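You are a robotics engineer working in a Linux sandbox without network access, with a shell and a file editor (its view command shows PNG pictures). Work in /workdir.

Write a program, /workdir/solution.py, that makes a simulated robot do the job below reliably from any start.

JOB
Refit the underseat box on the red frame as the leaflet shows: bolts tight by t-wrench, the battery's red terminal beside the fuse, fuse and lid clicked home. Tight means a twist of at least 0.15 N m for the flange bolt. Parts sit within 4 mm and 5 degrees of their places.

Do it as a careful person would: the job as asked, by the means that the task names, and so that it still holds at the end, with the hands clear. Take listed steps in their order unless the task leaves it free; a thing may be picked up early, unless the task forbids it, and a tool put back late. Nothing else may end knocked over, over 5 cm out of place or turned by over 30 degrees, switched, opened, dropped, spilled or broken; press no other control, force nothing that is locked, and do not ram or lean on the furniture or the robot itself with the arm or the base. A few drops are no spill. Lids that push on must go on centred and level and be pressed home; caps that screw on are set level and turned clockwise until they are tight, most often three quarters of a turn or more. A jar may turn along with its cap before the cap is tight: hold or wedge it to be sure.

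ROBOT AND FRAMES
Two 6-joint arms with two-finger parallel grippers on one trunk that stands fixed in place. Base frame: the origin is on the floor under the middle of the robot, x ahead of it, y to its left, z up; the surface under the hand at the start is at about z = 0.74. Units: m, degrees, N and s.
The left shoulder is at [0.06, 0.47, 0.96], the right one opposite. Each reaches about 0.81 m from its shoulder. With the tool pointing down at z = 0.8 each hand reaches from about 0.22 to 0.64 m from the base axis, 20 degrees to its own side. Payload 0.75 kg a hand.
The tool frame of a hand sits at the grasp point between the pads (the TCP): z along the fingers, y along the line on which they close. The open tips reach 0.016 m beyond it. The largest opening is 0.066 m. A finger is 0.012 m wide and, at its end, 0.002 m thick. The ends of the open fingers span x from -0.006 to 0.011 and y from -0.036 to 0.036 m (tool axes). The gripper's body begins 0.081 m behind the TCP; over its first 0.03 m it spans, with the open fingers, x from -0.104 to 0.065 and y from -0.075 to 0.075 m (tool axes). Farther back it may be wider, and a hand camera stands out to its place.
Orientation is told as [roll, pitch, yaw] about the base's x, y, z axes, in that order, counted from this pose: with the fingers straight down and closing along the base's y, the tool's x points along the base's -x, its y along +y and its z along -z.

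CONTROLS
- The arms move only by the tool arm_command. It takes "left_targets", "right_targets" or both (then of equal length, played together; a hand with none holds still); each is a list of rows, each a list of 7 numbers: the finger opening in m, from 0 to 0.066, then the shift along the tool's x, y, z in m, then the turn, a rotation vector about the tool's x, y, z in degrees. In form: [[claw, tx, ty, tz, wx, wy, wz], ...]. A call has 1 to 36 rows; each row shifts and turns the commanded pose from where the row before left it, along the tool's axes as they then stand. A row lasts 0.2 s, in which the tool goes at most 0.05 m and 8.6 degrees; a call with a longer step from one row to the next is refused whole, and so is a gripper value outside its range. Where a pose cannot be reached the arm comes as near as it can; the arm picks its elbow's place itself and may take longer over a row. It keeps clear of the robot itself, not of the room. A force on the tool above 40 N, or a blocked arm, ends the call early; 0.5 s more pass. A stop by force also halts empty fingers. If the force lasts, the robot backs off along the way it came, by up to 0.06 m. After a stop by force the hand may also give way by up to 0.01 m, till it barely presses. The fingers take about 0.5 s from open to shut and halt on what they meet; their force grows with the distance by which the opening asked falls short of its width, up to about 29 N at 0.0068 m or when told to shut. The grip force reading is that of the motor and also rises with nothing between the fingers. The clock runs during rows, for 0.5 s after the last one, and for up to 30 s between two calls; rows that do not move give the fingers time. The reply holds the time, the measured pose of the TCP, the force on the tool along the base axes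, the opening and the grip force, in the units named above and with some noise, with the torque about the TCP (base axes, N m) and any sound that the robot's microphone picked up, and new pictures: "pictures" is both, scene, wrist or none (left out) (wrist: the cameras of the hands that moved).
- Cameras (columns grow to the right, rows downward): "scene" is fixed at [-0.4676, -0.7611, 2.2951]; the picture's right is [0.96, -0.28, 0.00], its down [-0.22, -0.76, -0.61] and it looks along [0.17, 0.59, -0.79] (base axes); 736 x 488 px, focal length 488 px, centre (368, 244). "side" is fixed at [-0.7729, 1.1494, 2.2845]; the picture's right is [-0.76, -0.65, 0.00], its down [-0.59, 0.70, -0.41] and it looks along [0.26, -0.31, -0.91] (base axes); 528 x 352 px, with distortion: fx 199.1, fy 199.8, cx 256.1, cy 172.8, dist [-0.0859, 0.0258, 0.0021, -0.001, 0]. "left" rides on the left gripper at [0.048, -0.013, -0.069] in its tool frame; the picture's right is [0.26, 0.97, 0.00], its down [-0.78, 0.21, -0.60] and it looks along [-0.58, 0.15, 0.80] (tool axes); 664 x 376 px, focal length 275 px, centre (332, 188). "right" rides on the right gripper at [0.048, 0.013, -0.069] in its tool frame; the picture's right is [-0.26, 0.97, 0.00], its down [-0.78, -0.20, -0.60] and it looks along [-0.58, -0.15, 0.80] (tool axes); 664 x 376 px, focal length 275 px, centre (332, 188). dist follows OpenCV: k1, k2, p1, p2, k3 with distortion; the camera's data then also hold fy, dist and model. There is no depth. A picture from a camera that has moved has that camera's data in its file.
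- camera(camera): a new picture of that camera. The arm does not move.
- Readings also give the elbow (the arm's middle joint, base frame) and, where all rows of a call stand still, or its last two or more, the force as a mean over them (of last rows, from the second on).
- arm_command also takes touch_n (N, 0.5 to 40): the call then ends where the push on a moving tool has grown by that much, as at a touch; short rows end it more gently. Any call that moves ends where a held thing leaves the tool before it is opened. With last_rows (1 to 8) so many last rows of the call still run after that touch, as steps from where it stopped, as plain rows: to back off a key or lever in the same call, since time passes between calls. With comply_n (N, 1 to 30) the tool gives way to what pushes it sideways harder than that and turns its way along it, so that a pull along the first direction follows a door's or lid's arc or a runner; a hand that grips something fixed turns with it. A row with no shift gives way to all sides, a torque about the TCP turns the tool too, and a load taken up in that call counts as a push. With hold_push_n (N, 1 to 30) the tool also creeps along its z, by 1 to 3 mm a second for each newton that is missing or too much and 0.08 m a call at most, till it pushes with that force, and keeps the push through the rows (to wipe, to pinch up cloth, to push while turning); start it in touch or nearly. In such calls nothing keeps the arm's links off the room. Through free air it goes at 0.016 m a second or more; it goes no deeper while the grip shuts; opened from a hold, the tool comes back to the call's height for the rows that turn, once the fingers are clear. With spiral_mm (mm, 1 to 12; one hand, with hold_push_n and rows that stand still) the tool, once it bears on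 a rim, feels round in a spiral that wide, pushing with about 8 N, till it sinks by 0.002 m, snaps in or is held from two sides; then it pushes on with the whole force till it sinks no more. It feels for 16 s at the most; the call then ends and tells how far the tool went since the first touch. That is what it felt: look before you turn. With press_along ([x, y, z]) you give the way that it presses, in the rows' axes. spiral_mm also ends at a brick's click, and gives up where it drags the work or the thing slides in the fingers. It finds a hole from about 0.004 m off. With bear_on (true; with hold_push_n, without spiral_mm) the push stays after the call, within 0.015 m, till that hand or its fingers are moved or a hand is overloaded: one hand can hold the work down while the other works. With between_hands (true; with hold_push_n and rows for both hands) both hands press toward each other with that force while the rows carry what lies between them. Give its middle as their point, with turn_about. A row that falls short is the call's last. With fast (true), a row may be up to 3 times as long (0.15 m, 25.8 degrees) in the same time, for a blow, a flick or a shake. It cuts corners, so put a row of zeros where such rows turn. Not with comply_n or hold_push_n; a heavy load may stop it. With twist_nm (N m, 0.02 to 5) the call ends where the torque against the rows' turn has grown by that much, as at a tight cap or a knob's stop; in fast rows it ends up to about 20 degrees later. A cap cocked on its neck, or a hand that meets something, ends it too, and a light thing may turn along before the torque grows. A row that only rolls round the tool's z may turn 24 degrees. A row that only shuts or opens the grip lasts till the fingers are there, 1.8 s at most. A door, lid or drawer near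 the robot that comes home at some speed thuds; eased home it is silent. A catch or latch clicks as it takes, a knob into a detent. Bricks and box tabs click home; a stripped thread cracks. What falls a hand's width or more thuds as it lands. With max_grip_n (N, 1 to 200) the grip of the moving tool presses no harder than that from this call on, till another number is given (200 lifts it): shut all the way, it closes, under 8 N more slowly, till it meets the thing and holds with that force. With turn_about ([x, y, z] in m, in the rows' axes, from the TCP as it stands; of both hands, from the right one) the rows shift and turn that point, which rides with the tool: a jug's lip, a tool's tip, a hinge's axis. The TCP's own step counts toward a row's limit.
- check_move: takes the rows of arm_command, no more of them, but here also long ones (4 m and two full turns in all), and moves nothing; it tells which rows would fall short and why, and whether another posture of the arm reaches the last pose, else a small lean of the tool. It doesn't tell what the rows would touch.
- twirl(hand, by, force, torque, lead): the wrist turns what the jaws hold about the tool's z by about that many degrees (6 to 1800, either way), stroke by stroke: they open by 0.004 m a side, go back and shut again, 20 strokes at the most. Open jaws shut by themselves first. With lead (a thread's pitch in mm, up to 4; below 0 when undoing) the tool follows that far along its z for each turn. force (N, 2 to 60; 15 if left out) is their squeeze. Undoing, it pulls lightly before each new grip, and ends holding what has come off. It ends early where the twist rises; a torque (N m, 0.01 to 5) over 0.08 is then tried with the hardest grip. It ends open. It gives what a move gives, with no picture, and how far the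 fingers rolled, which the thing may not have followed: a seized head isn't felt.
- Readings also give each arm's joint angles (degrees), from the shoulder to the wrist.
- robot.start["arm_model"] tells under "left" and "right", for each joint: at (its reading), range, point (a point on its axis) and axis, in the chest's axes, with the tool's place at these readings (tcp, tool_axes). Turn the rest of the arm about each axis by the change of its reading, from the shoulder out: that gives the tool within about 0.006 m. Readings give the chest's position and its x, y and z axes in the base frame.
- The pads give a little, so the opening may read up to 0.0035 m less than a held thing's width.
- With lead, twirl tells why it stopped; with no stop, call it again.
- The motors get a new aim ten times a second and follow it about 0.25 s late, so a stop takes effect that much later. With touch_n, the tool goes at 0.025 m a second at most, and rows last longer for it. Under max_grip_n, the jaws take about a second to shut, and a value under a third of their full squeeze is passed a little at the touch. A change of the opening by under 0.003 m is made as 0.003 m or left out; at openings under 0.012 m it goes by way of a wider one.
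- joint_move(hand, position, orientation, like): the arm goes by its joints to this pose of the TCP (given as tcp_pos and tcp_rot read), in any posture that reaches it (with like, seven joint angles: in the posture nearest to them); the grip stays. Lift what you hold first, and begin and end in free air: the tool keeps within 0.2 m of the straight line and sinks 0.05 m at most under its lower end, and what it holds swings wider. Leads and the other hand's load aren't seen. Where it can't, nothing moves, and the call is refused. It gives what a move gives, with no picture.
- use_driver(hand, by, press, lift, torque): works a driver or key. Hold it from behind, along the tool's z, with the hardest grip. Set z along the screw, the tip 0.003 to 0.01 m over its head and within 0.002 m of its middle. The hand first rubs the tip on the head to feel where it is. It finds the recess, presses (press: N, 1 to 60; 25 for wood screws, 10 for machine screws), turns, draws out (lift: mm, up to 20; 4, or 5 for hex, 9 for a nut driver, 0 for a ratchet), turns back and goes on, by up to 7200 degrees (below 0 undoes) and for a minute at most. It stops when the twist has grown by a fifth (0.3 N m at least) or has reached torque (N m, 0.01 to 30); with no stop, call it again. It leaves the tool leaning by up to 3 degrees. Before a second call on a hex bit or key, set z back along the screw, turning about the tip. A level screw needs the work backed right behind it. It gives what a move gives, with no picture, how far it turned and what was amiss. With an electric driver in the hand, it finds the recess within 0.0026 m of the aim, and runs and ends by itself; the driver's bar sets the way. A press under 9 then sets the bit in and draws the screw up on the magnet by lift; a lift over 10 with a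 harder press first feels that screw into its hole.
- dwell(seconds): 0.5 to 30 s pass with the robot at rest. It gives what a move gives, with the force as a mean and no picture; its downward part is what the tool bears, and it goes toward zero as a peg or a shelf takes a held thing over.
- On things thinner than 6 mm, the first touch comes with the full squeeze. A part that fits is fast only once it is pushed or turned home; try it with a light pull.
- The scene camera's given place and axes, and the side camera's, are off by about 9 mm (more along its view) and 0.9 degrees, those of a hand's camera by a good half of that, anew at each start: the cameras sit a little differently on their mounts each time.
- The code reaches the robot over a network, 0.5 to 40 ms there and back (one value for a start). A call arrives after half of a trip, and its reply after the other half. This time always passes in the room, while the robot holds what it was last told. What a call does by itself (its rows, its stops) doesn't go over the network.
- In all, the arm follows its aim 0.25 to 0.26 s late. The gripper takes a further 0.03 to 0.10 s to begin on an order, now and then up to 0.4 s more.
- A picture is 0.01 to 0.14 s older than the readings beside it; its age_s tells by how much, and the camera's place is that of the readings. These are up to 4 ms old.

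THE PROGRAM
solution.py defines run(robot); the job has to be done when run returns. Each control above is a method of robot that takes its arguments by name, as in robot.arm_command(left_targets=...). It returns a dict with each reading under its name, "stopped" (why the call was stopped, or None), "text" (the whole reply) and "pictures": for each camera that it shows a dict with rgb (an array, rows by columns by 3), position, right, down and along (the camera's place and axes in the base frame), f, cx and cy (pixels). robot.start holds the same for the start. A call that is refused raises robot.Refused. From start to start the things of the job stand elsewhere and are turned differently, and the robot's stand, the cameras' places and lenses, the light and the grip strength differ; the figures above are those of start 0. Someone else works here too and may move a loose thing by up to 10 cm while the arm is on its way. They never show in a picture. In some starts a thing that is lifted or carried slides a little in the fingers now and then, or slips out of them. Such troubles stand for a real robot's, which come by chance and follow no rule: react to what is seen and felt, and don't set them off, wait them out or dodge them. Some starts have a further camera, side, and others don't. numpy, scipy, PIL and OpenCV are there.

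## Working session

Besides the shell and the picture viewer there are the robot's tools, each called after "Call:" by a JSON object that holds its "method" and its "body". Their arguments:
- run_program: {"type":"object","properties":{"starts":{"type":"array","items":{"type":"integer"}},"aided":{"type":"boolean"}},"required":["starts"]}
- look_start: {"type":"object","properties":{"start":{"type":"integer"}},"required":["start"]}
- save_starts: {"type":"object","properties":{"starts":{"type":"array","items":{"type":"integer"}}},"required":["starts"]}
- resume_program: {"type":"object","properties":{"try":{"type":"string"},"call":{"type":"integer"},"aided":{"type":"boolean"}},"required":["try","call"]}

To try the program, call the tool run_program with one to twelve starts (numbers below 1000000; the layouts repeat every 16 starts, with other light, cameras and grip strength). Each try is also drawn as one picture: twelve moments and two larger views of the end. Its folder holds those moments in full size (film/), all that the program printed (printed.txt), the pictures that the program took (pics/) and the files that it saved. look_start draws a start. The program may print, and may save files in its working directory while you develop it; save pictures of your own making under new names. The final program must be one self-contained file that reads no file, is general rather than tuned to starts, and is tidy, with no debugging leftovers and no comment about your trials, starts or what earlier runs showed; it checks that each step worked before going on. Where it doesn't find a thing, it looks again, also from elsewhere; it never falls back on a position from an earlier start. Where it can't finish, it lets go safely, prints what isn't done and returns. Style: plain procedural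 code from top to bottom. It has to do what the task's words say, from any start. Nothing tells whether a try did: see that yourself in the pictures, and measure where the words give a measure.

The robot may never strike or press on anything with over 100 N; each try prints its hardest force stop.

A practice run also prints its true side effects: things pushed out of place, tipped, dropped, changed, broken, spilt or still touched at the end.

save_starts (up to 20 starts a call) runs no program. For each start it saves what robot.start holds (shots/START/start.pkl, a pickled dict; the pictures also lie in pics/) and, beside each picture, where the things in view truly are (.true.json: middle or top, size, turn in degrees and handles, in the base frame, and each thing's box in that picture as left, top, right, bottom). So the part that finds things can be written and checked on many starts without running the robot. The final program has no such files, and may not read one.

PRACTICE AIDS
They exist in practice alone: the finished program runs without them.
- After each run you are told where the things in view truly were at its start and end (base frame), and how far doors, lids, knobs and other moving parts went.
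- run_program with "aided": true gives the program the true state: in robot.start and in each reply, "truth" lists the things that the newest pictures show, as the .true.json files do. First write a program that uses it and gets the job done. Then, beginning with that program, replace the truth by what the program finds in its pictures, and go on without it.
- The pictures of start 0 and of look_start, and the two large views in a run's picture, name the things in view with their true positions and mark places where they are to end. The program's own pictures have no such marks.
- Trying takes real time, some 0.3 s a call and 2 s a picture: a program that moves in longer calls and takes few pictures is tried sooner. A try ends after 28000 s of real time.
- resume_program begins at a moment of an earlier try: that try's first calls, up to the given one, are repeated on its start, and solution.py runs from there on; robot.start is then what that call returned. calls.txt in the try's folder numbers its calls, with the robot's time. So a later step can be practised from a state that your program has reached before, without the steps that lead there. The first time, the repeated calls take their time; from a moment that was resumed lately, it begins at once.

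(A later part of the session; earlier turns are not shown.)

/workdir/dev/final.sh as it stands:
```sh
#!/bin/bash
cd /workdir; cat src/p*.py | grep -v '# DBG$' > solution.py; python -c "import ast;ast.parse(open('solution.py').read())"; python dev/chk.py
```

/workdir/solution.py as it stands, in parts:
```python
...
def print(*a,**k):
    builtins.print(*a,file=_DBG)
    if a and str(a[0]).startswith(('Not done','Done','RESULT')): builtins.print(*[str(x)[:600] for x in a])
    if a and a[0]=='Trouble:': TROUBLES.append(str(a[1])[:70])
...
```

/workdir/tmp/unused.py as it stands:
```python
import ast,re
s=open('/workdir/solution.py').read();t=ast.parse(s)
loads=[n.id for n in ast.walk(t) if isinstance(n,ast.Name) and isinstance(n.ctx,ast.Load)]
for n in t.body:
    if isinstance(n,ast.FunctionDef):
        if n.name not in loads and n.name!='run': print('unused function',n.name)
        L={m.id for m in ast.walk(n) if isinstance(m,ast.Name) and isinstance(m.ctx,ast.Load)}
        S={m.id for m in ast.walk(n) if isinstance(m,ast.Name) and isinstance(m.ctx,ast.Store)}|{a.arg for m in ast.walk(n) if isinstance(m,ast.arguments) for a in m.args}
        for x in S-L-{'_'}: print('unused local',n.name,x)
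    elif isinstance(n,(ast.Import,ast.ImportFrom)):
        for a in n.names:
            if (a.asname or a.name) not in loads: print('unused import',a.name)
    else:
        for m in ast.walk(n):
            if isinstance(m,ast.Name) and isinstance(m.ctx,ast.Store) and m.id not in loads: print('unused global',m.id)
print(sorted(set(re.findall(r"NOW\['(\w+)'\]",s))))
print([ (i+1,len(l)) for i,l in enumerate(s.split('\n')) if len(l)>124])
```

```bash
cd /workdir && cat src/p1.py src/p7a.py src/p7b.py
```

```text
"""Refit the underseat box on the red frame: box, four bolts, battery, fuse, lid."""
from heapq import heappop, heappush
from itertools import combinations, product

import cv2
import numpy as np
import scipy.sparse as sparse
from scipy.sparse.csgraph import dijkstra
from scipy.spatial import ConvexHull
from scipy.spatial.distance import cdist
from scipy.spatial.transform import Rotation

MM = 0.001
X, Y, Z = np.eye(3)
HANDS = ('left', 'right')
OTHER = {'left': 'right', 'right': 'left'}
SIDE = {'left': 1, 'right': -1}
RANDOM = np.random.default_rng(0)

NOW = {}      # the robot, its last readings and the height of the table
ARM = {}      # for each hand: its calibration, its last order and what it holds
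PLACE = {}    # for each thing: its pose
WORLD = {}    # for each thing: the blocks that the arms have to keep clear of
THREADS = {}  # for two of the frame's holes: their place, and the views that showed them
FITTED = set()    # the things that are in their places


class Failed(Exception):
    """A step could not be done."""


# ---------------------------------------------------------------- geometry

def unit(v):
    return np.asarray(v, float) / np.linalg.norm(v, axis=-1, keepdims=True)


def rot(axis, degrees):
    return Rotation.from_rotvec(np.asarray(axis, float) * np.radians(degrees)).as_matrix()


def rz(degrees):
    c, s = np.cos(np.radians(degrees)), np.sin(np.radians(degrees))
    return np.array([[c, -s, 0], [s, c, 0], [0, 0, 1]])


def ry(degrees):
    c, s = np.cos(np.radians(degrees)), np.sin(np.radians(degrees))
    return np.array([[c, 0, s], [0, 1, 0], [-s, 0, c]])


def rvec(R):
    return np.degrees(Rotation.from_matrix(R).as_rotvec())


def pose(R, p=(0, 0, 0)):
    T = np.eye(4)
    T[:3, :3], T[:3, 3] = R, p
    return T


def shift(p):
    return pose(np.eye(3), p)


def up(height):
    return shift(Z * height)


def about(point, R):
    return shift(point) @ pose(R) @ shift(-np.asarray(point))


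def inv(T):
    return pose(T[:3, :3].T, -T[:3, :3].T @ T[:3, 3])


def at(T, points):
    return np.asarray(points, float) @ T[:3, :3].T + T[:3, 3]


def twist(v):
    """The pose for a shift in mm and a rotation vector in degrees."""
    return pose(rot(v[3:], 1), np.asarray(v[:3]) * MM)


def apart(A, B):
    return np.linalg.norm(A[:3, 3] - B[:3, 3])


def angle(A, B):
    cosine = (np.sum(A[:3, :3] * B[:3, :3]) - 1) / 2
    return np.degrees(np.arccos(np.clip(cosine, -1, 1)))


def between(A, B, t):
    R = rot(rvec(B[:3, :3] @ A[:3, :3].T), t) @ A[:3, :3]
    return pose(R, A[:3, 3] + t * (B - A)[:3, 3])


def bearing(v):
    return np.degrees(np.arctan2(v[1], v[0]))


def slant(v):
    """The angle between a direction and the vertical."""
    return np.degrees(np.arctan2(np.hypot(v[0], v[1]), v[2]))


def wrap(degrees, period=360):
    return (np.asarray(degrees) + period / 2) % period - period / 2


def level(T):
    return pose(rz(bearing(T[:3, 0])), T[:3, 3])


# -------------------------------------------------------------- kinematics

DOWN = np.diag([-1.0, 1, -1])
SHOULDER = {h: np.array([0.06, 0.47 * SIDE[h], 0.96]) for h in HANDS}
JOINT_SIGN = {'left': np.array([-1.0, 1, 1, -1, 1, -1]), 'right': np.ones(6)}
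UPPER_ARM, FOREARM, HAND = np.array([0.0595, 0, 0.3]), 0.3, 0.1998
LOWEST = np.array([-175, -104, 2, -175, -105, -175])
HIGHEST = np.array([175, 70, 178, 175, 126, 175])
AHEAD = np.array([0, 9, 130, 0, 41, 0])    # in this posture the fingertips are about where they are read
STIFFNESS = np.array([300, 160, 250, 65, 110, 10])
STALL = 12.2    # N m; the shoulder can hold more than this, but it cannot rise against it
HEAVY = 0.3     # kg; a thing of this mass droops in the fingers, and cannot be lifted far out
PAD = np.array([2.7, 0, 12]) * MM    # middle of the fingertips' pads in the tool frame
MOUNT = {h: pose(Rotation.from_matrix([[0.2565 * s, -0.7752, -0.5772], [0.9666, 0.2057 * s, 0.1532 * s],
                                       [0, -0.5972, 0.8021]]).as_matrix(), [0.0477, -0.0127 * s, -0.0697])
         for h, s in SIDE.items()}    # each hand's camera in its tool frame, by design


def pointing(azimuth, tilt, roll=0):
    """The tool leaning from straight down toward an azimuth; with no roll its camera is low."""
    return rz(azimuth) @ ry(-tilt) @ DOWN @ rz(roll)


def chain(h, q):
    """The joints' axes, a point on each of them, and the pose of the tool."""
    R1 = rz(q[0])
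    R2 = R1 @ ry(q[1])
    R3 = R2 @ ry(q[2])
    R4 = R3 @ rz(q[3])
    R5 = R4 @ ry(q[4])
    elbow = SHOULDER[h] + R2 @ UPPER_ARM
    wrist = elbow + R3[:, 2] * FOREARM
    axes = np.array([Z, R1[:, 1], R2[:, 1], R3[:, 2], R4[:, 1], R5[:, 2]])
    points = np.array([SHOULDER[h], SHOULDER[h], elbow, wrist, wrist, wrist])
    return axes, points, pose(R5 @ rz(q[5]), wrist + R5[:, 2] * HAND)


def fk(h, q):
    return chain(h, q)[2]


def ik(h, T, near, margin):
    """The joint angles nearest to `near` that reach T, or None."""
    w = T[:3, 3] - T[:3, 2] * HAND - SHOULDER[h]
    upper, crank = np.linalg.norm(UPPER_ARM), slant(UPPER_ARM)
    cosine = (w @ w - upper ** 2 - FOREARM ** 2) / (2 * upper * FOREARM)
    if abs(cosine) > 1 - margin * 0.006:
        return None
    bend = np.arccos(min(cosine, 1))
    lead = np.degrees(np.arctan2(FOREARM * np.sin(bend), upper + FOREARM * cosine))
    arm = [bearing(w), slant(w) - lead - crank, np.degrees(bend) + crank]
    M = (rz(arm[0]) @ ry(arm[1] + arm[2])).T @ T[:3, :3]
    a, b, c = bearing(M[:, 2]), slant(M[:, 2]), bearing([-M[2, 0], M[2, 1]])
    both = [np.array(arm + [a, b, c]), np.array(arm + [wrap(a + 180), -b, wrap(c + 180)])]
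    fit = [q for q in both if np.all(q > LOWEST + margin) and np.all(q < HIGHEST - margin)]
    return min(fit, key=lambda q: np.abs(q - near).sum(), default=None)


def read_pose(h):
    R = Rotation.from_euler('xyz', NOW['read'][h + '_tcp_rot'], degrees=True).as_matrix()
    return pose(R @ DOWN, NOW['read'][h + '_tcp_pos'])


def joints(h):
    """The joint angles as read, made finer by the reading of the tool's pose."""
    q = np.delete(NOW['read'][h + '_joint angles'], 2) * JOINT_SIGN[h]
    fine = ik(h, read_pose(h), q, -10)
    return fine if fine is not None and np.abs(fine - q).max() < 0.15 else q


def opening(h):
    return NOW['read'][h + '_finger_gap']


def actual(h, q):
    """The true joint angles at these readings: the pose that is read is shifted, and the joints' zeros are off."""
    return ik(h, shift(ARM[h]['bias']) @ fk(h, q), q, -90) + ARM[h]['offsets']


def tool_at(h, q):
    """Where the tool truly is at these joint readings."""
    return ARM[h]['base'] @ fk(h, actual(h, q))


def here(h):
    return tool_at(h, joints(h))


def goal(h):
    return tool_at(h, ARM[h]['q'])


def solve(h, T, near=None, margin=3):
    """The joint readings at which the tool truly is at T, or None."""
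    arm = ARM[h]
    q = ik(h, inv(arm['base']) @ T, arm['q'] if near is None else near, margin)
    return None if q is None else ik(h, shift(-arm['bias']) @ fk(h, q - arm['offsets']), q, 0.5)


def arc(h, q0, q1, step=0.035, turn=7):
    """Even steps of the joints from q0 to q1."""
    Ts = [fk(h, q) for q in np.linspace(q0, q1, 7)]
    longest = max(max(apart(A, B) / step, angle(A, B) / turn) for A, B in zip(Ts, Ts[1:]))
    return list(np.linspace(q0, q1, int(6 * longest) + 2)[1:])


def trace(h, q0, poses, jump=35):
    """The joint angles along some poses of the tool, or None if one can't be reached."""
    qs = [q0]
    for T in poses:
        q = solve(h, T, qs[-1], 1.5)
        if q is None or np.abs(q - qs[-1]).max() > jump:
            return None
        qs.append(q)
    return qs[1:]


def straight(h, q0, B, step=0.02, turn=6):
    A = tool_at(h, q0)
    n = int(max(apart(A, B) / step, angle(A, B) / turn)) + 1
    return trace(h, q0, [between(A, B, (i + 1) / n) for i in range(n)])


def plan_view(view, image, corner, size, z, pixel):
    """An image of a view as seen from above on the level z: rows run along x, columns along y.
    Gives it, the part of it that the view covers, and the map from it to the picture."""
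    camera = view['camera']
    to_picture = LENS @ camera[:3, :3].T @ np.c_[Y * pixel, X * pixel, np.r_[corner, z] - camera[:3, 3]]
    flat, free = (cv2.warpPerspective(layer, to_picture, size[::-1], flags=cv2.INTER_LINEAR | cv2.WARP_INVERSE_MAP)
                  for layer in (image, view['free']))
    rows, columns = np.ogrid[:size[0], :size[1]]
    depth = to_picture[2, 0] * columns + to_picture[2, 1] * rows + to_picture[2, 2]
    return flat, np.uint8((free > 0) & (depth > 0.02) & (depth < 0.65)), to_picture


def features(view):
    """Marks that can be recognised from another side: their rays in the camera's frame, and their looks."""
    corner = on_plane(view['camera'], [[332, 130]], NOW['table'])[0, :2] - 0.4
    grey = cv2.cvtColor(view['rgb'], cv2.COLOR_RGB2GRAY)
    flat, covered, to_picture = plan_view(view, grey, corner, (800, 800), NOW['table'], MM)
    sift = cv2.SIFT_create(2500, contrastThreshold=0.008, edgeThreshold=8, enable_precise_upscale=True)
    found = sift.detect(cv2.GaussianBlur(flat, (0, 0), 0.6), cv2.erode(covered, np.ones((11, 11))))
    keys = [cv2.KeyPoint(*place, size, 0, 0, octave) for place, size, octave
            in sorted({(k.pt, k.size, k.octave) for k in found}) if 2 < size < 18]
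    if len(keys) < 2:
        return np.zeros((0, 3)), np.zeros((0, 128), np.float32)
    keys, looks = sift.compute(flat, keys)
    sights = unit(np.array([(*k.pt, 1) for k in keys]) @ (np.linalg.inv(LENS) @ to_picture).T)
    return sights, np.sqrt(looks / (looks.sum(1, keepdims=True) + 1e-9))


def matches(views):
    """The marks that two views share: for each, the two views' numbers and the two rays."""
    marks = [features(view) for view in views]
    ground = []
    for view, (sights, _) in zip(views, marks):
        d = sights @ view['camera'][:3, :3].T
        ground.append(view['camera'][:3, 3] + d * (NOW['table'] + 0.02 - view['camera'][2, 3]) / d[:, 2:])
    rows = []
    for i, j in combinations(range(len(views)), 2):
        if min(len(ground[i]), len(ground[j])) > 10 and apart(views[i]['camera'], views[j]['camera']) > 0.03:
            alike = marks[i][1] @ marks[j][1].T
            a = np.flatnonzero(alike.max(1) > 0.9)
            alike = alike[a] * (cdist(ground[i][a], ground[j]) < 0.12)
            b, first = alike.argmax(1), alike.max(1)
            mutual = first >= alike.max(0, initial=0)[b]
            alike[np.arange(len(a)), b] = 0
            good = mutual & (first > 0.9) & (1 - first < 0.55 * (1 - alike.max(1)))
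            if good.sum() > 7:
                rows += [(i, j, marks[i][0][k], marks[j][0][n], good.sum()) for k, n in zip(a[good], b[good])]
    return [np.array(column) for column in zip(*rows)]


def meetings(cameras, i, j, sights_i, sights_j):
    """Where the two rays of each match meet, by how many pixels they miss, and the pixels per m of height."""
    a, b = (np.einsum('nij,nj->ni', cameras[k, :3, :3], s) for k, s in ((i, sights_i), (j, sights_j)))
    base, normal = cameras[j, :3, 3] - cameras[i, :3, 3], np.cross(a, b)
    square = np.sum(normal ** 2, 1) + 1e-6
    far_a, far_b = (np.sum(np.cross(base, d) * normal, 1) / square for d in (b, a))
    points = cameras[i, :3, 3] + (a * far_a[:, None] + base + b * far_b[:, None]) / 2
    spread = np.hypot(*(np.linalg.norm(np.cross(base, d), axis=1) for d in (a, b)))
    return points, FOCAL * np.sum(base * normal, 1) / spread, FOCAL * np.sqrt(square) / 0.5


def calibrate(views):
    """Find how each arm leans, how far its joints are off and how its camera sits, so that all views agree
    with each other and with a level bench. Gives the marks' places."""
    i, j, sights_i, sights_j, shared = matches(views)
    doubt = np.tile([1.5, 1.5, 1, 0.3, 0.3, 0.02] + [1, 1, 1, 2.5, 2.5, 2] + [4, 4, 9, 0.3, 0.3, 0.3], 2)

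    def observe(x):
        for h, part in zip(HANDS, x.reshape(2, 3, 6)):
            base = about(SHOULDER[h], rot(part[0, 3:], 1))
            bias = (fk(h, AHEAD) - base @ fk(h, AHEAD + part[1]))[:3, 3] + part[0, :3] * MM
            ARM[h].update(base=base, bias=bias, offsets=part[1], mount=MOUNT[h] @ twist(part[2]))
        cameras = np.array([tool_at(v['hand'], v['q']) @ ARM[v['hand']]['mount'] for v in views])
        points, misses, sharpness = meetings(cameras, i, j, sights_i, sights_j)
        return np.r_[misses, (points[:, 2] - NOW['table']) * sharpness], points

    x = np.zeros(36)
    for scale in (40, 25, 15, 10, 6, 4, 3, 2, 1.5, 1, 0.9, 0.8, 0.8, 0.8):
        slopes = np.transpose([observe(x + step)[0] for step in np.diag(doubt) * 0.01])
        errors, points = observe(x)
        slopes = (slopes - errors[:, None]) / 0.01
        on_bench = (np.abs(points[:, 2] - NOW['table']) < 0.004) * (scale < 1) * 0.5
        weights = np.r_[np.ones(len(i)), on_bench] / np.tile(1 + shared / 20, 2) / (1 + (errors / scale) ** 2) ** 2
        x -= doubt * np.linalg.solve((slopes.T * weights) @ slopes + np.eye(36), (slopes.T * weights) @ errors + x / doubt)
    errors, points = observe(x)
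    for view in views:
        place_view(view)
    good = np.abs(errors[:len(i)]) < 1
    return points[good]


# ----------------------------------------------------------- finding things

def plan_edges(view, corner, size, z, pixel, contrast):
    """The edges in a plan view: their strength, and a vector with twice the angle of their normal."""
    flat, covered, _ = plan_view(view, log_image(view), corner, size, z, pixel)
    yy, xy, xx = products(flat)
    strength = np.sqrt(xx + yy) + 1e-6
    return np.dstack([xx + yy, xx - yy, 2 * xy]) / (strength * (strength + contrast))[..., None], covered


def edge_map(views, corner, size, z, pixel):
    """The edges that the views agree on at the level z."""
    total, count = np.zeros((*size, 2), np.float32), np.zeros((*size, 1), np.float32)
    for view in views:
        edges, covered = plan_edges(view, corner, size, z, pixel, 0.04)
        covered = cv2.erode(covered, np.ones((3, 3)))[..., None]
        total += edges[..., 1:] * covered
        count += covered
    return total / (count + 1)


def peaks(image, window):
    found = np.argwhere((image == cv2.dilate(image, np.ones((window, window)))) & (image > 0))
    return found[np.argsort(-image[tuple(found.T)])]


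def yellowness(colours):
    return np.minimum(colours[..., 0], colours[..., 1]) - colours[..., 2]


def specks(name, views, centre, reach, z):
    """The places on the level z where the views agree on something yellow like the fuse, or with edges all
    round like a bolt, and how marked each of them is."""
    pixel = 1.5 * MM
    corner, size = np.asarray(centre[:2]) - reach, tuple(int(n) for n in 2 * reach * np.ones(2) / pixel)
    layers = []
    for view in views:
        if name == 'fuse':
            flat, covered, _ = plan_view(view, log_image(view), corner, size, z, pixel)
            marked = 150 * cv2.GaussianBlur(yellowness(flat), (0, 0), 4)
        else:
            edges, covered = plan_edges(view, corner, size, z, pixel, 0.1)
            edges = cv2.GaussianBlur(edges, (0, 0), 1.8)
            marked = 500 * (edges[..., 0] - np.hypot(edges[..., 1], edges[..., 2]))
        layers.append(np.uint8(np.where(cv2.erode(covered, np.ones((9, 9))), np.clip(marked, 0, 254), 255)))
    layers = np.sort(layers, 0)
    count = np.sum(layers < 255, 0)
    median = cv2.blur(np.float32(np.take_along_axis(layers, count[None] // 2, 0)[0] * (count > 2)), (3, 3))
    return [(median[i, j], np.r_[corner + np.array([i, j]) * pixel, z]) for i, j in peaks(median, 9)[:500]]


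def candidates(views, model, R, centre, reach, floor):
    """Where a shape that is tipped by R may rest on a floor within `reach` of a place: the edges that it shows
    from above are matched with those of the views."""
    P = resting(model, R, np.zeros(3))
    above = dict(camera=pose(DOWN, 0.8 * Z), free=np.ones((HEIGHT, WIDTH)))
    points, normals, weights = seen_edges(above, model, P)
    near = np.abs(points[:, 2:] - points[:, 2]) < 0.0045
    chosen = near[np.argmax(near @ weights)]
    points, normals, weights = points[chosen], normals[chosen] * [-1, 1], weights[chosen]
    radius = np.linalg.norm(points[:, :2], axis=1).max()
    pixel = np.clip(radius / 40, MM, 2 * MM)
    half = int(radius / pixel) + 3
    corner = np.asarray(centre[:2]) - reach - half * pixel
    size = tuple(int(n) for n in 2 * (reach * np.ones(2) / pixel + half) + 1)
    edges = edge_map(views, corner, size, NOW['table'] + floor + points[:, 2].mean(), pixel)
    best, best_yaw = -1, 0
    for yaw in np.arange(0, 360, np.degrees(2.5 * pixel / radius)):
        template = np.zeros((2 * half + 1, 2 * half + 1, 2), np.float32)
        double = np.radians(2 * (bearing(normals.T) + yaw))
        cells = np.round(points @ rz(yaw).T / pixel).astype(int) + half
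        np.add.at(template, (cells[:, 0], cells[:, 1]), np.c_[np.cos(double), np.sin(double)] * weights[:, None])
        match = cv2.matchTemplate(edges, cv2.GaussianBlur(template, (0, 0), 0.8), cv2.TM_CCORR) / weights.sum()
        best, best_yaw = np.maximum(best, match), np.where(match > best, yaw, best_yaw)
    return [pose(rz(best_yaw[i, j]), np.r_[corner + (np.array([i, j]) + half) * pixel, NOW['table'] + floor]) @ P
            for i, j in peaks(best, 13)[:3]]
```

```bash
cd /workdir && sed -n '1,22p;68,260p' src/p4.py; dev/final.sh; python tmp/unused.py; grep -n "print" solution.py; wc solution.py
```

```text
# ------------------------------------------------------------------ seeing

FOCAL, WIDTH, HEIGHT = 275.4, 664, 376
LENS = np.array([[FOCAL, 0, 331.5], [0, FOCAL, 187.5], [0, 0, 1]])
WHOLE = np.pad(np.ones((HEIGHT - 6, WIDTH - 6)), 3)
TENSORS = {}    # the edge images that were last used


def project(camera, points):
    p = (np.asarray(points) - camera[:3, 3]) @ camera[:3, :3] @ LENS.T
    return p[..., :2] / np.maximum(p[..., 2:], 0.005)


def rays(camera, pixels):
    return unit(np.c_[pixels, np.ones(len(pixels))] @ np.linalg.inv(LENS).T @ camera[:3, :3].T)


def on_plane(camera, pixels, z):
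    d = rays(camera, pixels)
    return camera[:3, 3] + d * ((z - camera[2, 3]) / np.minimum(d[:, 2:], -0.05))
    return result


def look_pose(h, target, distance, tilt, azimuth, spin=0, row=130):
    """The tool's pose that shows a target between the open fingers, the camera leaning by `tilt`."""
    mount = ARM[h]['mount']
    sight = rays(mount, [[332 + 8 * SIDE[h], row]])[0]
    R = pointing(azimuth, tilt, spin) @ rot(unit(np.cross(sight, Z)), slant(sight))
    return pose(R, target - R @ (mount[:3, 3] + sight * distance))


def look(target, distance, count=1, skip=(), tilts=(0, 45), h=None):
    """Pictures of a place from different sides, taken by the nearer hand unless one is named."""
    if h is None:
        h = 'left' if target[1] > 0 else 'right'
        park(OTHER[h])
    solids = [b for name, blocks in WORLD.items() if name not in skip for b in blocks]
    solids.append(block(goal(OTHER[h]), (-104, 70), (-80, 80), (-300, -55)))
    options = []
    for n, (far, *how) in enumerate(RANDOM.uniform((0, tilts[0], -180, -180), (1, tilts[1], 180, 180), (3000, 4))):
        if n > 600 and len(options) > 30:
            break
        T = look_pose(h, target, distance + (0.2 * far ** 3 if n < 1200 else 0.4 * far), *how)
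        q = solve(h, T, parked(h), 8)
        if q is not None and abs(q[3]) < 110 and abs(q[4]) > 12 and abs(q[5]) < 140:
            options.append((q, at(T, ARM[h]['mount'][:3, 3]) - target))
    views = []

    def cost(option):
        q, eye = option
        alike = sum(max(0, 0.55 - np.linalg.norm(unit(eye) - unit(v['camera'][:3, 3] - target))) for v in views)
        return np.linalg.norm(eye) / distance + 4 * alike + 0.001 * np.abs(q - ARM[h]['q']).sum() + 0.003 * slant(eye)

    while len(views) < count and options:
        options.sort(key=cost)
        while options:
            q, eye = options.pop(0)
            if clearance(h, q, 0.066) > 0.015 and not hidden(target + eye, target[None], solids)[0]:
                way = route(h, q, 0.066)
                if way is not None and follow(h, way, 0.066):
                    learn(h)
                    views.append(snap(h))
                    break
    return views


def look_again(view):
    travel(view['hand'], view['q'], 0.066)
    return snap(view['hand'])


def showing(views, point, within=0.6):
    """The views that show a point from no farther than `within`, the nearest first."""
    def distance(view):
        u, v = project(view['camera'], point)
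        inside = 25 < u < WIDTH - 25 and 20 < v < HEIGHT - 20 and view['free'][int(v), int(u)]
        return np.linalg.norm(view['camera'][:3, 3] - point) if inside else np.inf
    return [view for view in sorted(views, key=distance) if distance(view) < within]


# Things are known by their edges. A shape is made of prisms and of flat markings, all in mm.

def ring(radius, corners=20, x=0, y=0):
    a = np.arange(corners) * 2 * np.pi / corners
    return np.c_[x + radius * np.cos(a), y + radius * np.sin(a)]


def rectangle(xs, ys):
    return np.array([(xs[0], ys[0]), (xs[1], ys[0]), (xs[1], ys[1]), (xs[0], ys[1])], float)


def prism(outline, z0, z1, smooth=False):
    """The edges and faces of an upright prism whose outline runs anticlockwise."""
    a = np.c_[outline, np.zeros(len(outline))]
    b = np.roll(a, -1, 0)
    normals = unit(np.cross(b - a, Z))
    edges = []
    for i, n in enumerate(normals):
        edges += [(a[i] + Z * z1, b[i] + Z * z1, n, Z, True), (a[i] + Z * z0, b[i] + Z * z0, n, -Z, True),
                  (a[i] + Z * z0, a[i] + Z * z1, n, normals[i - 1], not smooth)]
    faces = np.r_[np.c_[normals, np.sum(normals * a, 1) * MM], [[0, 0, 1, z1 * MM], [0, 0, -1, -z0 * MM]]]
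    return edges, [faces]


def rod(a, b, radius):
    """A round bar from a to b."""
    way = np.subtract(b, a)
    R = rz(bearing(way)) @ ry(slant(way))
    edges, (faces,) = prism(ring(radius, 24), 0, np.linalg.norm(way), True)
    normals = faces[:, :3] @ R.T
    return ([(R @ p + a, R @ q + a, R @ n1, R @ n2, crease) for p, q, n1, n2, crease in edges],
            [np.c_[normals, faces[:, 3] + normals @ a * MM]])


def marking(outline, z, closed=True):
    a = np.c_[outline, np.full(len(outline), z)]
    return [(p, q, Z, Z, True) for p, q in zip(a, np.roll(a, -1, 0) if closed else a[1:])], []


def shape(spacing, *parts):
    """Sample the edges of some parts about every `spacing` mm."""
    rows = []
    for a, b, n1, n2, crease in (edge for edges, _ in parts for edge in edges):
        length = np.linalg.norm(b - a)
        n = max(1, round(length / spacing))
        rows += [((a + (b - a) * (i + 0.5) / n) * MM, unit(b - a), n1, n2, crease, length / n) for i in range(n)]
    names = 'points', 'along', 'face1', 'face2', 'crease', 'length'
    return dict(zip(names, map(np.array, zip(*rows))), solids=[s for _, solids in parts for s in solids])


def log_image(view):
    return cv2.GaussianBlur(np.log(view['rgb'].astype(np.float32) + 25), (0, 0), 0.6)


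def products(image):
    """The products of an image's slopes along its columns and rows, as a mean over the colours."""
    gx, gy = (cv2.Scharr(image, -1, *order, scale=1 / 32) for order in ((1, 0), (0, 1)))
    return [cv2.transform(p, np.full((1, 3), 1 / 3)) for p in (gx * gx, gx * gy, gy * gy)]


def gradients(view, blur):
    """The structure tensor of a picture, spread over `blur` pixels."""
    key = view['number'], blur
    if key in TENSORS:
        J = TENSORS.pop(key)
    elif blur:
        J = gradients(view, 0)
        J = cv2.GaussianBlur(J * (0.05 / (np.sqrt(J[..., :1] + J[..., 2:]) + 0.02)) ** 1.5, (0, 0), blur)
    else:
        J = np.dstack(products(log_image(view)))
    TENSORS[key] = J
    if len(TENSORS) > 20:
        del TENSORS[next(iter(TENSORS))]
    return J


def seen_edges(view, model, T, solids=()):
    """The edge samples that a view shows of a shape at T: points, normals in the picture, weights."""
    camera = view['camera']
    eye = at(inv(T), camera[:3, 3])
    front1, front2 = (np.sum((eye - model['points']) * model[f], 1) > 0 for f in ('face1', 'face2'))
    k = np.flatnonzero(np.where(model['crease'], front1 | front2, front1 ^ front2))
    k = k[~hidden(eye, model['points'][k], model['solids'])]
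    points = at(T, model['points'][k])
    pixels = project(camera, points)
    along = project(camera, points + model['along'][k] @ T[:3, :3].T * 0.1 * MM) - pixels + 1e-9
    u, v = np.clip(pixels, 0, [WIDTH - 1, HEIGHT - 1]).astype(int).T
    shown = (view['free'][v, u] > 0) & ~hidden(camera[:3, 3], points, solids)
    weight = model['length'][k] * np.minimum(np.linalg.norm(along, axis=1) * 10, 2.5)
    return points[shown], unit(along[shown] @ [[0, 1], [-1, 0]]), weight[shown]


def edge_scores(views, model, T, changes, blur=0, solids=(), pivot=None):
    """How well the pictures' edges bear out a shape at T after each of some changes (mm, degrees)."""
    pivot = T[:3, 3] if pivot is None else pivot
    turns = Rotation.from_rotvec(np.radians(changes[:, 3:])).as_matrix()
    total, weights = np.zeros(len(changes)), 1e-9
    for view in views:
        points, n, weight = seen_edges(view, model, T, solids)
        if len(points):
            moved = (points - pivot) @ turns.transpose(0, 2, 1) + pivot + changes[:, None, :3] * MM
            pixels = project(view['camera'], moved).astype(np.float32)
            J = cv2.remap(gradients(view, blur), pixels, None, cv2.INTER_LINEAR)
            across = J[..., 0] * n[:, 0] ** 2 + 2 * J[..., 1] * n[:, 0] * n[:, 1] + J[..., 2] * n[:, 1] ** 2
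            a, b = (np.sqrt(np.maximum(x, 0)) for x in (across, J[..., 0] + J[..., 2] - across))
            total += (a / (a + 0.05) - b / (b + 0.05)) @ weight
            weights += weight.sum()
    return total / weights, weights


def refine(views, model, T, spread, blurs=(2, 2, 1, 1, 0, 0, 0, 0), solids=(), pull=0.002, pivot=None):
    """The pose near T that fits the pictures best, and its score; `spread` is its doubt (mm, degrees)."""
    spread = np.array(spread, float)
    root, moved = np.diag(spread), np.zeros(6)
    for blur in blurs:
        changes = RANDOM.normal(0, 1, (300, 6)) @ root
        changes[0] = 0
        scores = edge_scores(views, model, T, changes, blur, solids, pivot)[0]
        scores -= pull * np.sum(((moved + changes) / np.maximum(spread, 1e-9)) ** 2, 1)
        best = changes[np.argsort(-scores)[:20]]
        step = best[:10].mean(0)
        moved += step
        T = shift(step[:3] * MM) @ about(T[:3, 3] if pivot is None else pivot, rot(step[3:], 1)) @ T
        root = np.linalg.qr(np.r_[(best - step) / np.sqrt(14), 0.3 * root], mode='r')
    return T, edge_scores(views, model, T, np.zeros((1, 6)), 0, solids)[0][0]
['bar', 'chance', 'clicks', 'limit', 'missed', 'pictures', 'read', 'robot', 'spots', 'table', 'tried', 'watch']
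[]
2505:            print('Trouble:', trouble)
2517:    print('Not done: ' + ', '.join(what for what, _, _ in left) if left else 'Done.')
  2517  16486 116944 solution.py
```

```bash
cd /workdir; mkdir -p tmp/bak; cp -r src tmp/bak/src_2047; cp solution.py tmp/bak/final_2047.py; wc -l solution.py; python -c "import ast;ast.parse(open('solution.py').read());print('ok')"; grep -n "open(\|truth\|pickle" solution.py | head
```

```text
2517 solution.py
ok
```

Call:
{"method": "run_program", "body": {"starts": [132,134,135,137,138,140,142,143]}}

```text
start 132: the program ran to its end; ended at 3033 s after 1356 calls; force stops 0; side effects: none; picture: runs/077_start132/film.png
truly, at the start (base frame, m): underseat box middle [0.699, -0.452, 0.795], turned -178.0 degrees; slim battery middle [0.663, 0.227, 0.787], turned -80.0 degrees; flange bolt middle [0.409, 0.264, 0.755], turned 166.0 degrees; flange bolt middle [0.483, 0.251, 0.747], turned -37.0 degrees; flange bolt middle [0.384, 0.184, 0.747], turned 22.0 degrees; fuse block middle [0.352, -0.098, 0.748], turned -123.0 degrees; battery lid middle [0.633, 0.342, 0.749], turned -94.0 degrees; short t-wrench middle [0.445, 0.44, 0.83], turned 0.0 degrees
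truly, at the end (base frame, m): underseat box middle [0.546, -0.05, 0.809], turned -90.0 degrees; slim battery middle [0.545, 0.061, 0.805], turned -90.0 degrees; flange bolt middle [0.63, -0.232, 0.863], turned 97.0 degrees; battery lid middle [0.546, 0.057, 0.864], turned -90.0 degrees; short t-wrench middle [0.444, 0.439, 0.83], turned -179.0 degrees; lid middle [0.293, -0.761, 1.121], turned 177.0 degrees; spray can middle [0.293, -0.761, 1.037], turned 177.0 degrees; motor oil bottle middle [0.144, -0.755, 1.059], turned -180.0 degrees; coolant bottle middle [0.432, -0.757, 1.059], turned 176.0 degrees; lid middle [0.432, -0.757, 1.163], turned 176.0 degrees; motor oil bottle middle [0.006, -0.755, 1.059], turned 177.0 degrees
Trouble: there is no free way for the right arm
Done.

start 134: the program ran to its end; ended at 2976 s after 1361 calls; force stops 0; side effects: none; picture: runs/077_start134/film.png
truly, at the start (base frame, m): underseat box middle [0.495, -0.44, 0.795], turned 26.0 degrees; slim battery middle [0.634, 0.254, 0.787], turned -92.0 degrees; flange bolt middle [0.433, 0.433, 0.755], turned -62.0 degrees; flange bolt middle [0.388, 0.273, 0.749], turned 158.0 degrees; flange bolt middle [0.482, 0.328, 0.747], turned 84.0 degrees; flange bolt middle [0.487, 0.235, 0.747], turned -132.0 degrees; fuse block middle [0.501, 0.393, 0.748], turned -92.0 degrees; battery lid middle [0.625, 0.407, 0.749], turned 93.0 degrees; short t-wrench middle [0.445, 0.49, 0.83], turned 0.0 degrees
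truly, at the end (base frame, m): underseat box middle [0.545, 0.0, 0.809], turned -90.0 degrees; slim battery middle [0.545, 0.112, 0.805], turned -91.0 degrees; flange bolt middle [0.46, -0.182, 0.863], turned -60.0 degrees; flange bolt middle [0.495, 0.182, 0.863], turned -70.0 degrees; battery lid middle [0.545, 0.107, 0.864], turned -90.0 degrees; spray can middle [0.293, -0.711, 1.037], turned 177.0 degrees; motor oil bottle middle [0.144, -0.705, 1.059], turned -180.0 degrees; short t-wrench middle [0.445, 0.489, 0.83], turned 1.0 degrees; coolant bottle middle [0.433, -0.706, 1.059], turned 176.0 degrees; lid middle [0.433, -0.706, 1.163], turned 176.0 degrees; motor oil bottle middle [0.006, -0.705, 1.059], turned 177.0 degrees
Done.

start 135: the program ran to its end; ended at 3044 s after 1412 calls; force stops 0; side effects: none; picture: runs/077_start135/film.png
truly, at the start (base frame, m): underseat box middle [0.606, -0.415, 0.795], turned -7.0 degrees; slim battery middle [0.605, 0.231, 0.787], turned -91.0 degrees; flange bolt middle [0.369, 0.386, 0.755], turned 167.0 degrees; flange bolt middle [0.431, 0.241, 0.747], turned 139.0 degrees; flange bolt middle [0.523, 0.297, 0.747], turned 129.0 degrees; fuse block middle [0.424, 0.314, 0.753], turned 0.0 degrees; battery lid middle [0.617, 0.357, 0.749], turned -1.0 degrees; short t-wrench middle [0.395, 0.44, 0.83], turned 0.0 degrees
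truly, at the end (base frame, m): underseat box middle [0.495, -0.05, 0.809], turned -90.0 degrees; slim battery middle [0.494, 0.062, 0.805], turned -90.0 degrees; flange bolt middle [0.41, -0.232, 0.863], turned 173.0 degrees; flange bolt middle [0.445, 0.132, 0.863], turned -41.0 degrees; battery lid middle [0.495, 0.057, 0.864], turned -90.0 degrees; short t-wrench middle [0.395, 0.44, 0.83], turned -3.0 degrees; lid middle [0.243, -0.761, 1.121], turned 177.0 degrees; spray can middle [0.243, -0.761, 1.037], turned 177.0 degrees; coolant bottle middle [0.382, -0.757, 1.059], turned 176.0 degrees; motor oil bottle middle [0.094, -0.755, 1.059], turned -180.0 degrees; motor oil bottle middle [-0.044, -0.755, 1.059], turned 177.0 degrees; lid middle [-0.044, -0.755, 1.163], turned 177.0 degrees
Trouble: the bolt 4 is not well in the hand
Done.

start 137: the program ran to its end; ended at 3299 s after 1538 calls; force stops 1, the hardest at 40 N; side effects: none; picture: runs/077_start137/film.png
truly, at the start (base frame, m): underseat box middle [0.58, -0.433, 0.795], turned -178.0 degrees; slim battery middle [0.536, 0.149, 0.787], turned -97.0 degrees; flange bolt middle [0.321, 0.326, 0.75], turned 29.0 degrees; flange bolt middle [0.331, 0.22, 0.746], turned -38.0 degrees; flange bolt middle [0.418, 0.212, 0.747], turned 86.0 degrees; fuse block middle [0.465, 0.395, 0.748], turned 80.0 degrees; battery lid middle [0.445, 0.286, 0.749], turned -90.0 degrees; short t-wrench middle [0.295, 0.39, 0.83], turned 0.0 degrees; leaflet middle [0.712, 0.119, 0.873], turned -90.0 degrees
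truly, at the end (base frame, m): underseat box middle [0.395, -0.1, 0.809], turned -90.0 degrees; battery lid middle [0.395, 0.007, 0.864], turned -90.0 degrees; short t-wrench middle [0.294, 0.39, 0.83], turned -2.0 degrees; coolant bottle middle [0.283, -0.807, 1.059], turned 176.0 degrees; lid middle [0.283, -0.807, 1.163], turned 176.0 degrees; lid middle [0.143, -0.811, 1.121], turned 177.0 degrees; spray can middle [0.143, -0.811, 1.037], turned 177.0 degrees
Trouble: the bolt 4 is not well in the hand
Trouble: the right arm was stopped in row 9 (right hand): the force on the tool passed its limit at 40 N (the readings are from after the stop); the commanded pose is now the measured one
Done.

start 138: the program ran to its end; ended at 5137 s after 2282 calls; force stops 0; side effects: none; picture: runs/077_start138/film.png
truly, at the start (base frame, m): underseat box middle [0.521, -0.479, 0.795], turned -136.0 degrees; slim battery middle [0.514, 0.165, 0.787], turned -18.0 degrees; flange bolt middle [0.399, 0.213, 0.747], turned 168.0 degrees; flange bolt middle [0.363, 0.265, 0.755], turned -104.0 degrees; flange bolt middle [0.412, 0.188, 0.747], turned 164.0 degrees; flange bolt middle [0.298, 0.243, 0.749], turned 158.0 degrees; fuse block middle [0.405, 0.282, 0.748], turned -127.0 degrees; battery lid middle [0.56, 0.34, 0.749], turned 72.0 degrees; short t-wrench middle [0.345, 0.39, 0.83], turned 0.0 degrees
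truly, at the end (base frame, m): underseat box middle [0.445, -0.1, 0.809], turned -90.0 degrees; slim battery middle [0.433, 0.143, 0.766], turned -90.0 degrees; flange bolt middle [0.36, -0.282, 0.863], turned 108.0 degrees; fuse block middle [0.469, 0.226, 0.748], turned -128.0 degrees; battery lid middle [0.56, 0.34, 0.749], turned 72.0 degrees; short t-wrench middle [0.344, 0.39, 0.83], turned -179.0 degrees; coolant bottle middle [0.333, -0.807, 1.059], turned 176.0 degrees; lid middle [0.193, -0.811, 1.121], turned 177.0 degrees; spray can middle [0.193, -0.811, 1.037], turned 177.0 degrees; motor oil bottle middle [0.044, -0.805, 1.059], turned -180.0 degrees
Trouble: the battery was not found
Trouble: the battery was not found
Trouble: the battery was not found
Trouble: the battery was not found
Trouble: the battery was not found
Trouble: the battery was not found
Trouble: the battery was not found
Trouble: the battery was not found
Not done: the battery, the fuse, the lid

start 140: the program ran to its end; ended at 2386 s after 1112 calls; force stops 0; side effects: none; picture: runs/077_start140/film.png
truly, at the start (base frame, m): underseat box middle [0.598, -0.35, 0.795], turned 161.0 degrees; slim battery middle [0.55, 0.326, 0.787], turned -111.0 degrees; flange bolt middle [0.457, 0.403, 0.755], turned 93.0 degrees; flange bolt middle [0.364, 0.358, 0.747], turned 162.0 degrees; flange bolt middle [0.394, 0.39, 0.747], turned -129.0 degrees; flange bolt middle [0.356, 0.311, 0.747], turned -118.0 degrees; fuse block middle [0.693, 0.316, 0.748], turned -48.0 degrees; battery lid middle [0.586, 0.446, 0.749], turned -92.0 degrees; short t-wrench middle [0.445, 0.54, 0.83], turned 0.0 degrees
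truly, at the end (base frame, m): underseat box middle [0.545, 0.05, 0.809], turned -90.0 degrees; slim battery middle [0.55, 0.326, 0.787], turned -111.0 degrees; flange bolt middle [0.46, -0.132, 0.869], turned -171.0 degrees; fuse block middle [0.693, 0.316, 0.748], turned -48.0 degrees; battery lid middle [0.586, 0.446, 0.749], turned -92.0 degrees; lid middle [0.293, -0.661, 1.121], turned 177.0 degrees; spray can middle [0.293, -0.661, 1.037], turned 177.0 degrees; motor oil bottle middle [0.144, -0.655, 1.059], turned -180.0 degrees; coolant bottle middle [0.432, -0.657, 1.059], turned 176.0 degrees; lid middle [0.432, -0.657, 1.163], turned 176.0 degrees; short t-wrench middle [0.444, 0.539, 0.83], turned 152.0 degrees; motor oil bottle middle [0.006, -0.655, 1.059], turned 177.0 degrees
Trouble: the left arm was stopped in row 5 (left hand): the held thing left the tool; the commanded pose is now the measured one
Trouble: the wrench seems to have slid in the fingers
Trouble: the wrench seems to have slid in the fingers
Trouble: the wrench seems to have slid in the fingers
Trouble: the wrench seems to have slid in the fingers
Trouble: the wrench seems to have slid in the fingers
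Trouble: the wrench seems to have slid in the fingers
Trouble: the wrench seems to have slid in the fingers
Trouble: the wrench seems to have slid in the fingers
Trouble: there is no free way for the left arm
Not done: tightening bolt 2, tightening bolt 3, tightening bolt 4, the wrench back in its stand, the battery, the fuse, the lid

start 142: the program ran to its end; ended at 3597 s after 1697 calls; force stops 0; side effects: none; picture: runs/077_start142/film.png
truly, at the start (base frame, m): underseat box middle [0.531, -0.471, 0.795], turned -7.0 degrees; slim battery middle [0.639, 0.103, 0.787], turned 13.0 degrees; flange bolt middle [0.432, 0.277, 0.747], turned 115.0 degrees; flange bolt middle [0.438, 0.132, 0.746], turned 65.0 degrees; flange bolt middle [0.517, 0.165, 0.747], turned 52.0 degrees; flange bolt middle [0.389, 0.081, 0.747], turned 78.0 degrees; fuse block middle [0.318, 0.099, 0.748], turned 106.0 degrees; battery lid middle [0.61, 0.293, 0.749], turned 139.0 degrees; short t-wrench middle [0.395, 0.34, 0.83], turned 0.0 degrees
truly, at the end (base frame, m): underseat box middle [0.495, -0.15, 0.809], turned -90.0 degrees; slim battery middle [0.496, -0.038, 0.805], turned -90.0 degrees; flange bolt middle [0.445, 0.032, 0.863], turned -38.0 degrees; flange bolt middle [0.41, -0.332, 0.863], turned -59.0 degrees; battery lid middle [0.495, -0.043, 0.864], turned -91.0 degrees; short t-wrench middle [0.394, 0.34, 0.83], turned 175.0 degrees; lid middle [0.243, -0.861, 1.121], turned 177.0 degrees; spray can middle [0.243, -0.861, 1.037], turned 177.0 degrees; coolant bottle middle [0.382, -0.857, 1.059], turned 176.0 degrees; lid middle [0.382, -0.857, 1.163], turned 176.0 degrees
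Done.

start 143: the program ran to its end; ended at 3115 s after 1473 calls; force stops 0; side effects: none; picture: runs/077_start143/film.png
truly, at the start (base frame, m): underseat box middle [0.527, -0.423, 0.795], turned 178.0 degrees; slim battery middle [0.595, 0.213, 0.787], turned 94.0 degrees; flange bolt middle [0.327, 0.301, 0.747], turned 118.0 degrees; flange bolt middle [0.456, 0.285, 0.746], turned -167.0 degrees; flange bolt middle [0.442, 0.234, 0.747], turned 55.0 degrees; flange bolt middle [0.489, 0.187, 0.747], turned 36.0 degrees; fuse block middle [0.285, 0.104, 0.748], turned 148.0 degrees; battery lid middle [0.605, 0.358, 0.749], turned -81.0 degrees; short t-wrench middle [0.395, 0.44, 0.83], turned 0.0 degrees
truly, at the end (base frame, m): underseat box middle [0.495, -0.05, 0.809], turned -90.0 degrees; slim battery middle [0.495, 0.061, 0.805], turned -90.0 degrees; flange bolt middle [0.445, 0.132, 0.863], turned -74.0 degrees; flange bolt middle [0.41, -0.232, 0.863], turned -28.0 degrees; battery lid middle [0.495, 0.057, 0.864], turned -90.0 degrees; short t-wrench middle [0.394, 0.44, 0.83], turned -175.0 degrees; spray can middle [0.243, -0.761, 1.037], turned 177.0 degrees; coolant bottle middle [0.382, -0.757, 1.059], turned 176.0 degrees; motor oil bottle middle [0.094, -0.755, 1.059], turned -180.0 degrees
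Done.
```

```bash
cd /workdir; ls runs/077_start138 runs/077_start138/film; ls runs/077_start138/pics | wc -l; cat runs/077_start138/printed.txt | head -30; wc -l runs/077_start138/calls.txt; head -3 runs/077_start138/calls.txt | cut -c1-300
```

```text
runs/077_start138:
calls.txt
film
film.png
pics
printed.txt
solution.py

runs/077_start138/film:
00_0s.png
01_91s.png
02_221s.png
03_448s.png
04_870s.png
05_1206s.png
06_1837s.png
07_2510s.png
08_3257s.png
09_3808s.png
10_4446s.png
11_5137s.png
1556
Trouble: the battery was not found
Trouble: the battery was not found
Trouble: the battery was not found
Trouble: the battery was not found
Trouble: the battery was not found
Trouble: the battery was not found
Trouble: the battery was not found
Trouble: the battery was not found
Not done: the battery, the fuse, the lid
2282 runs/077_start138/calls.txt
1 0.8 s joint_move
2 1.5 s joint_move
3 5.6 s arm_command
```

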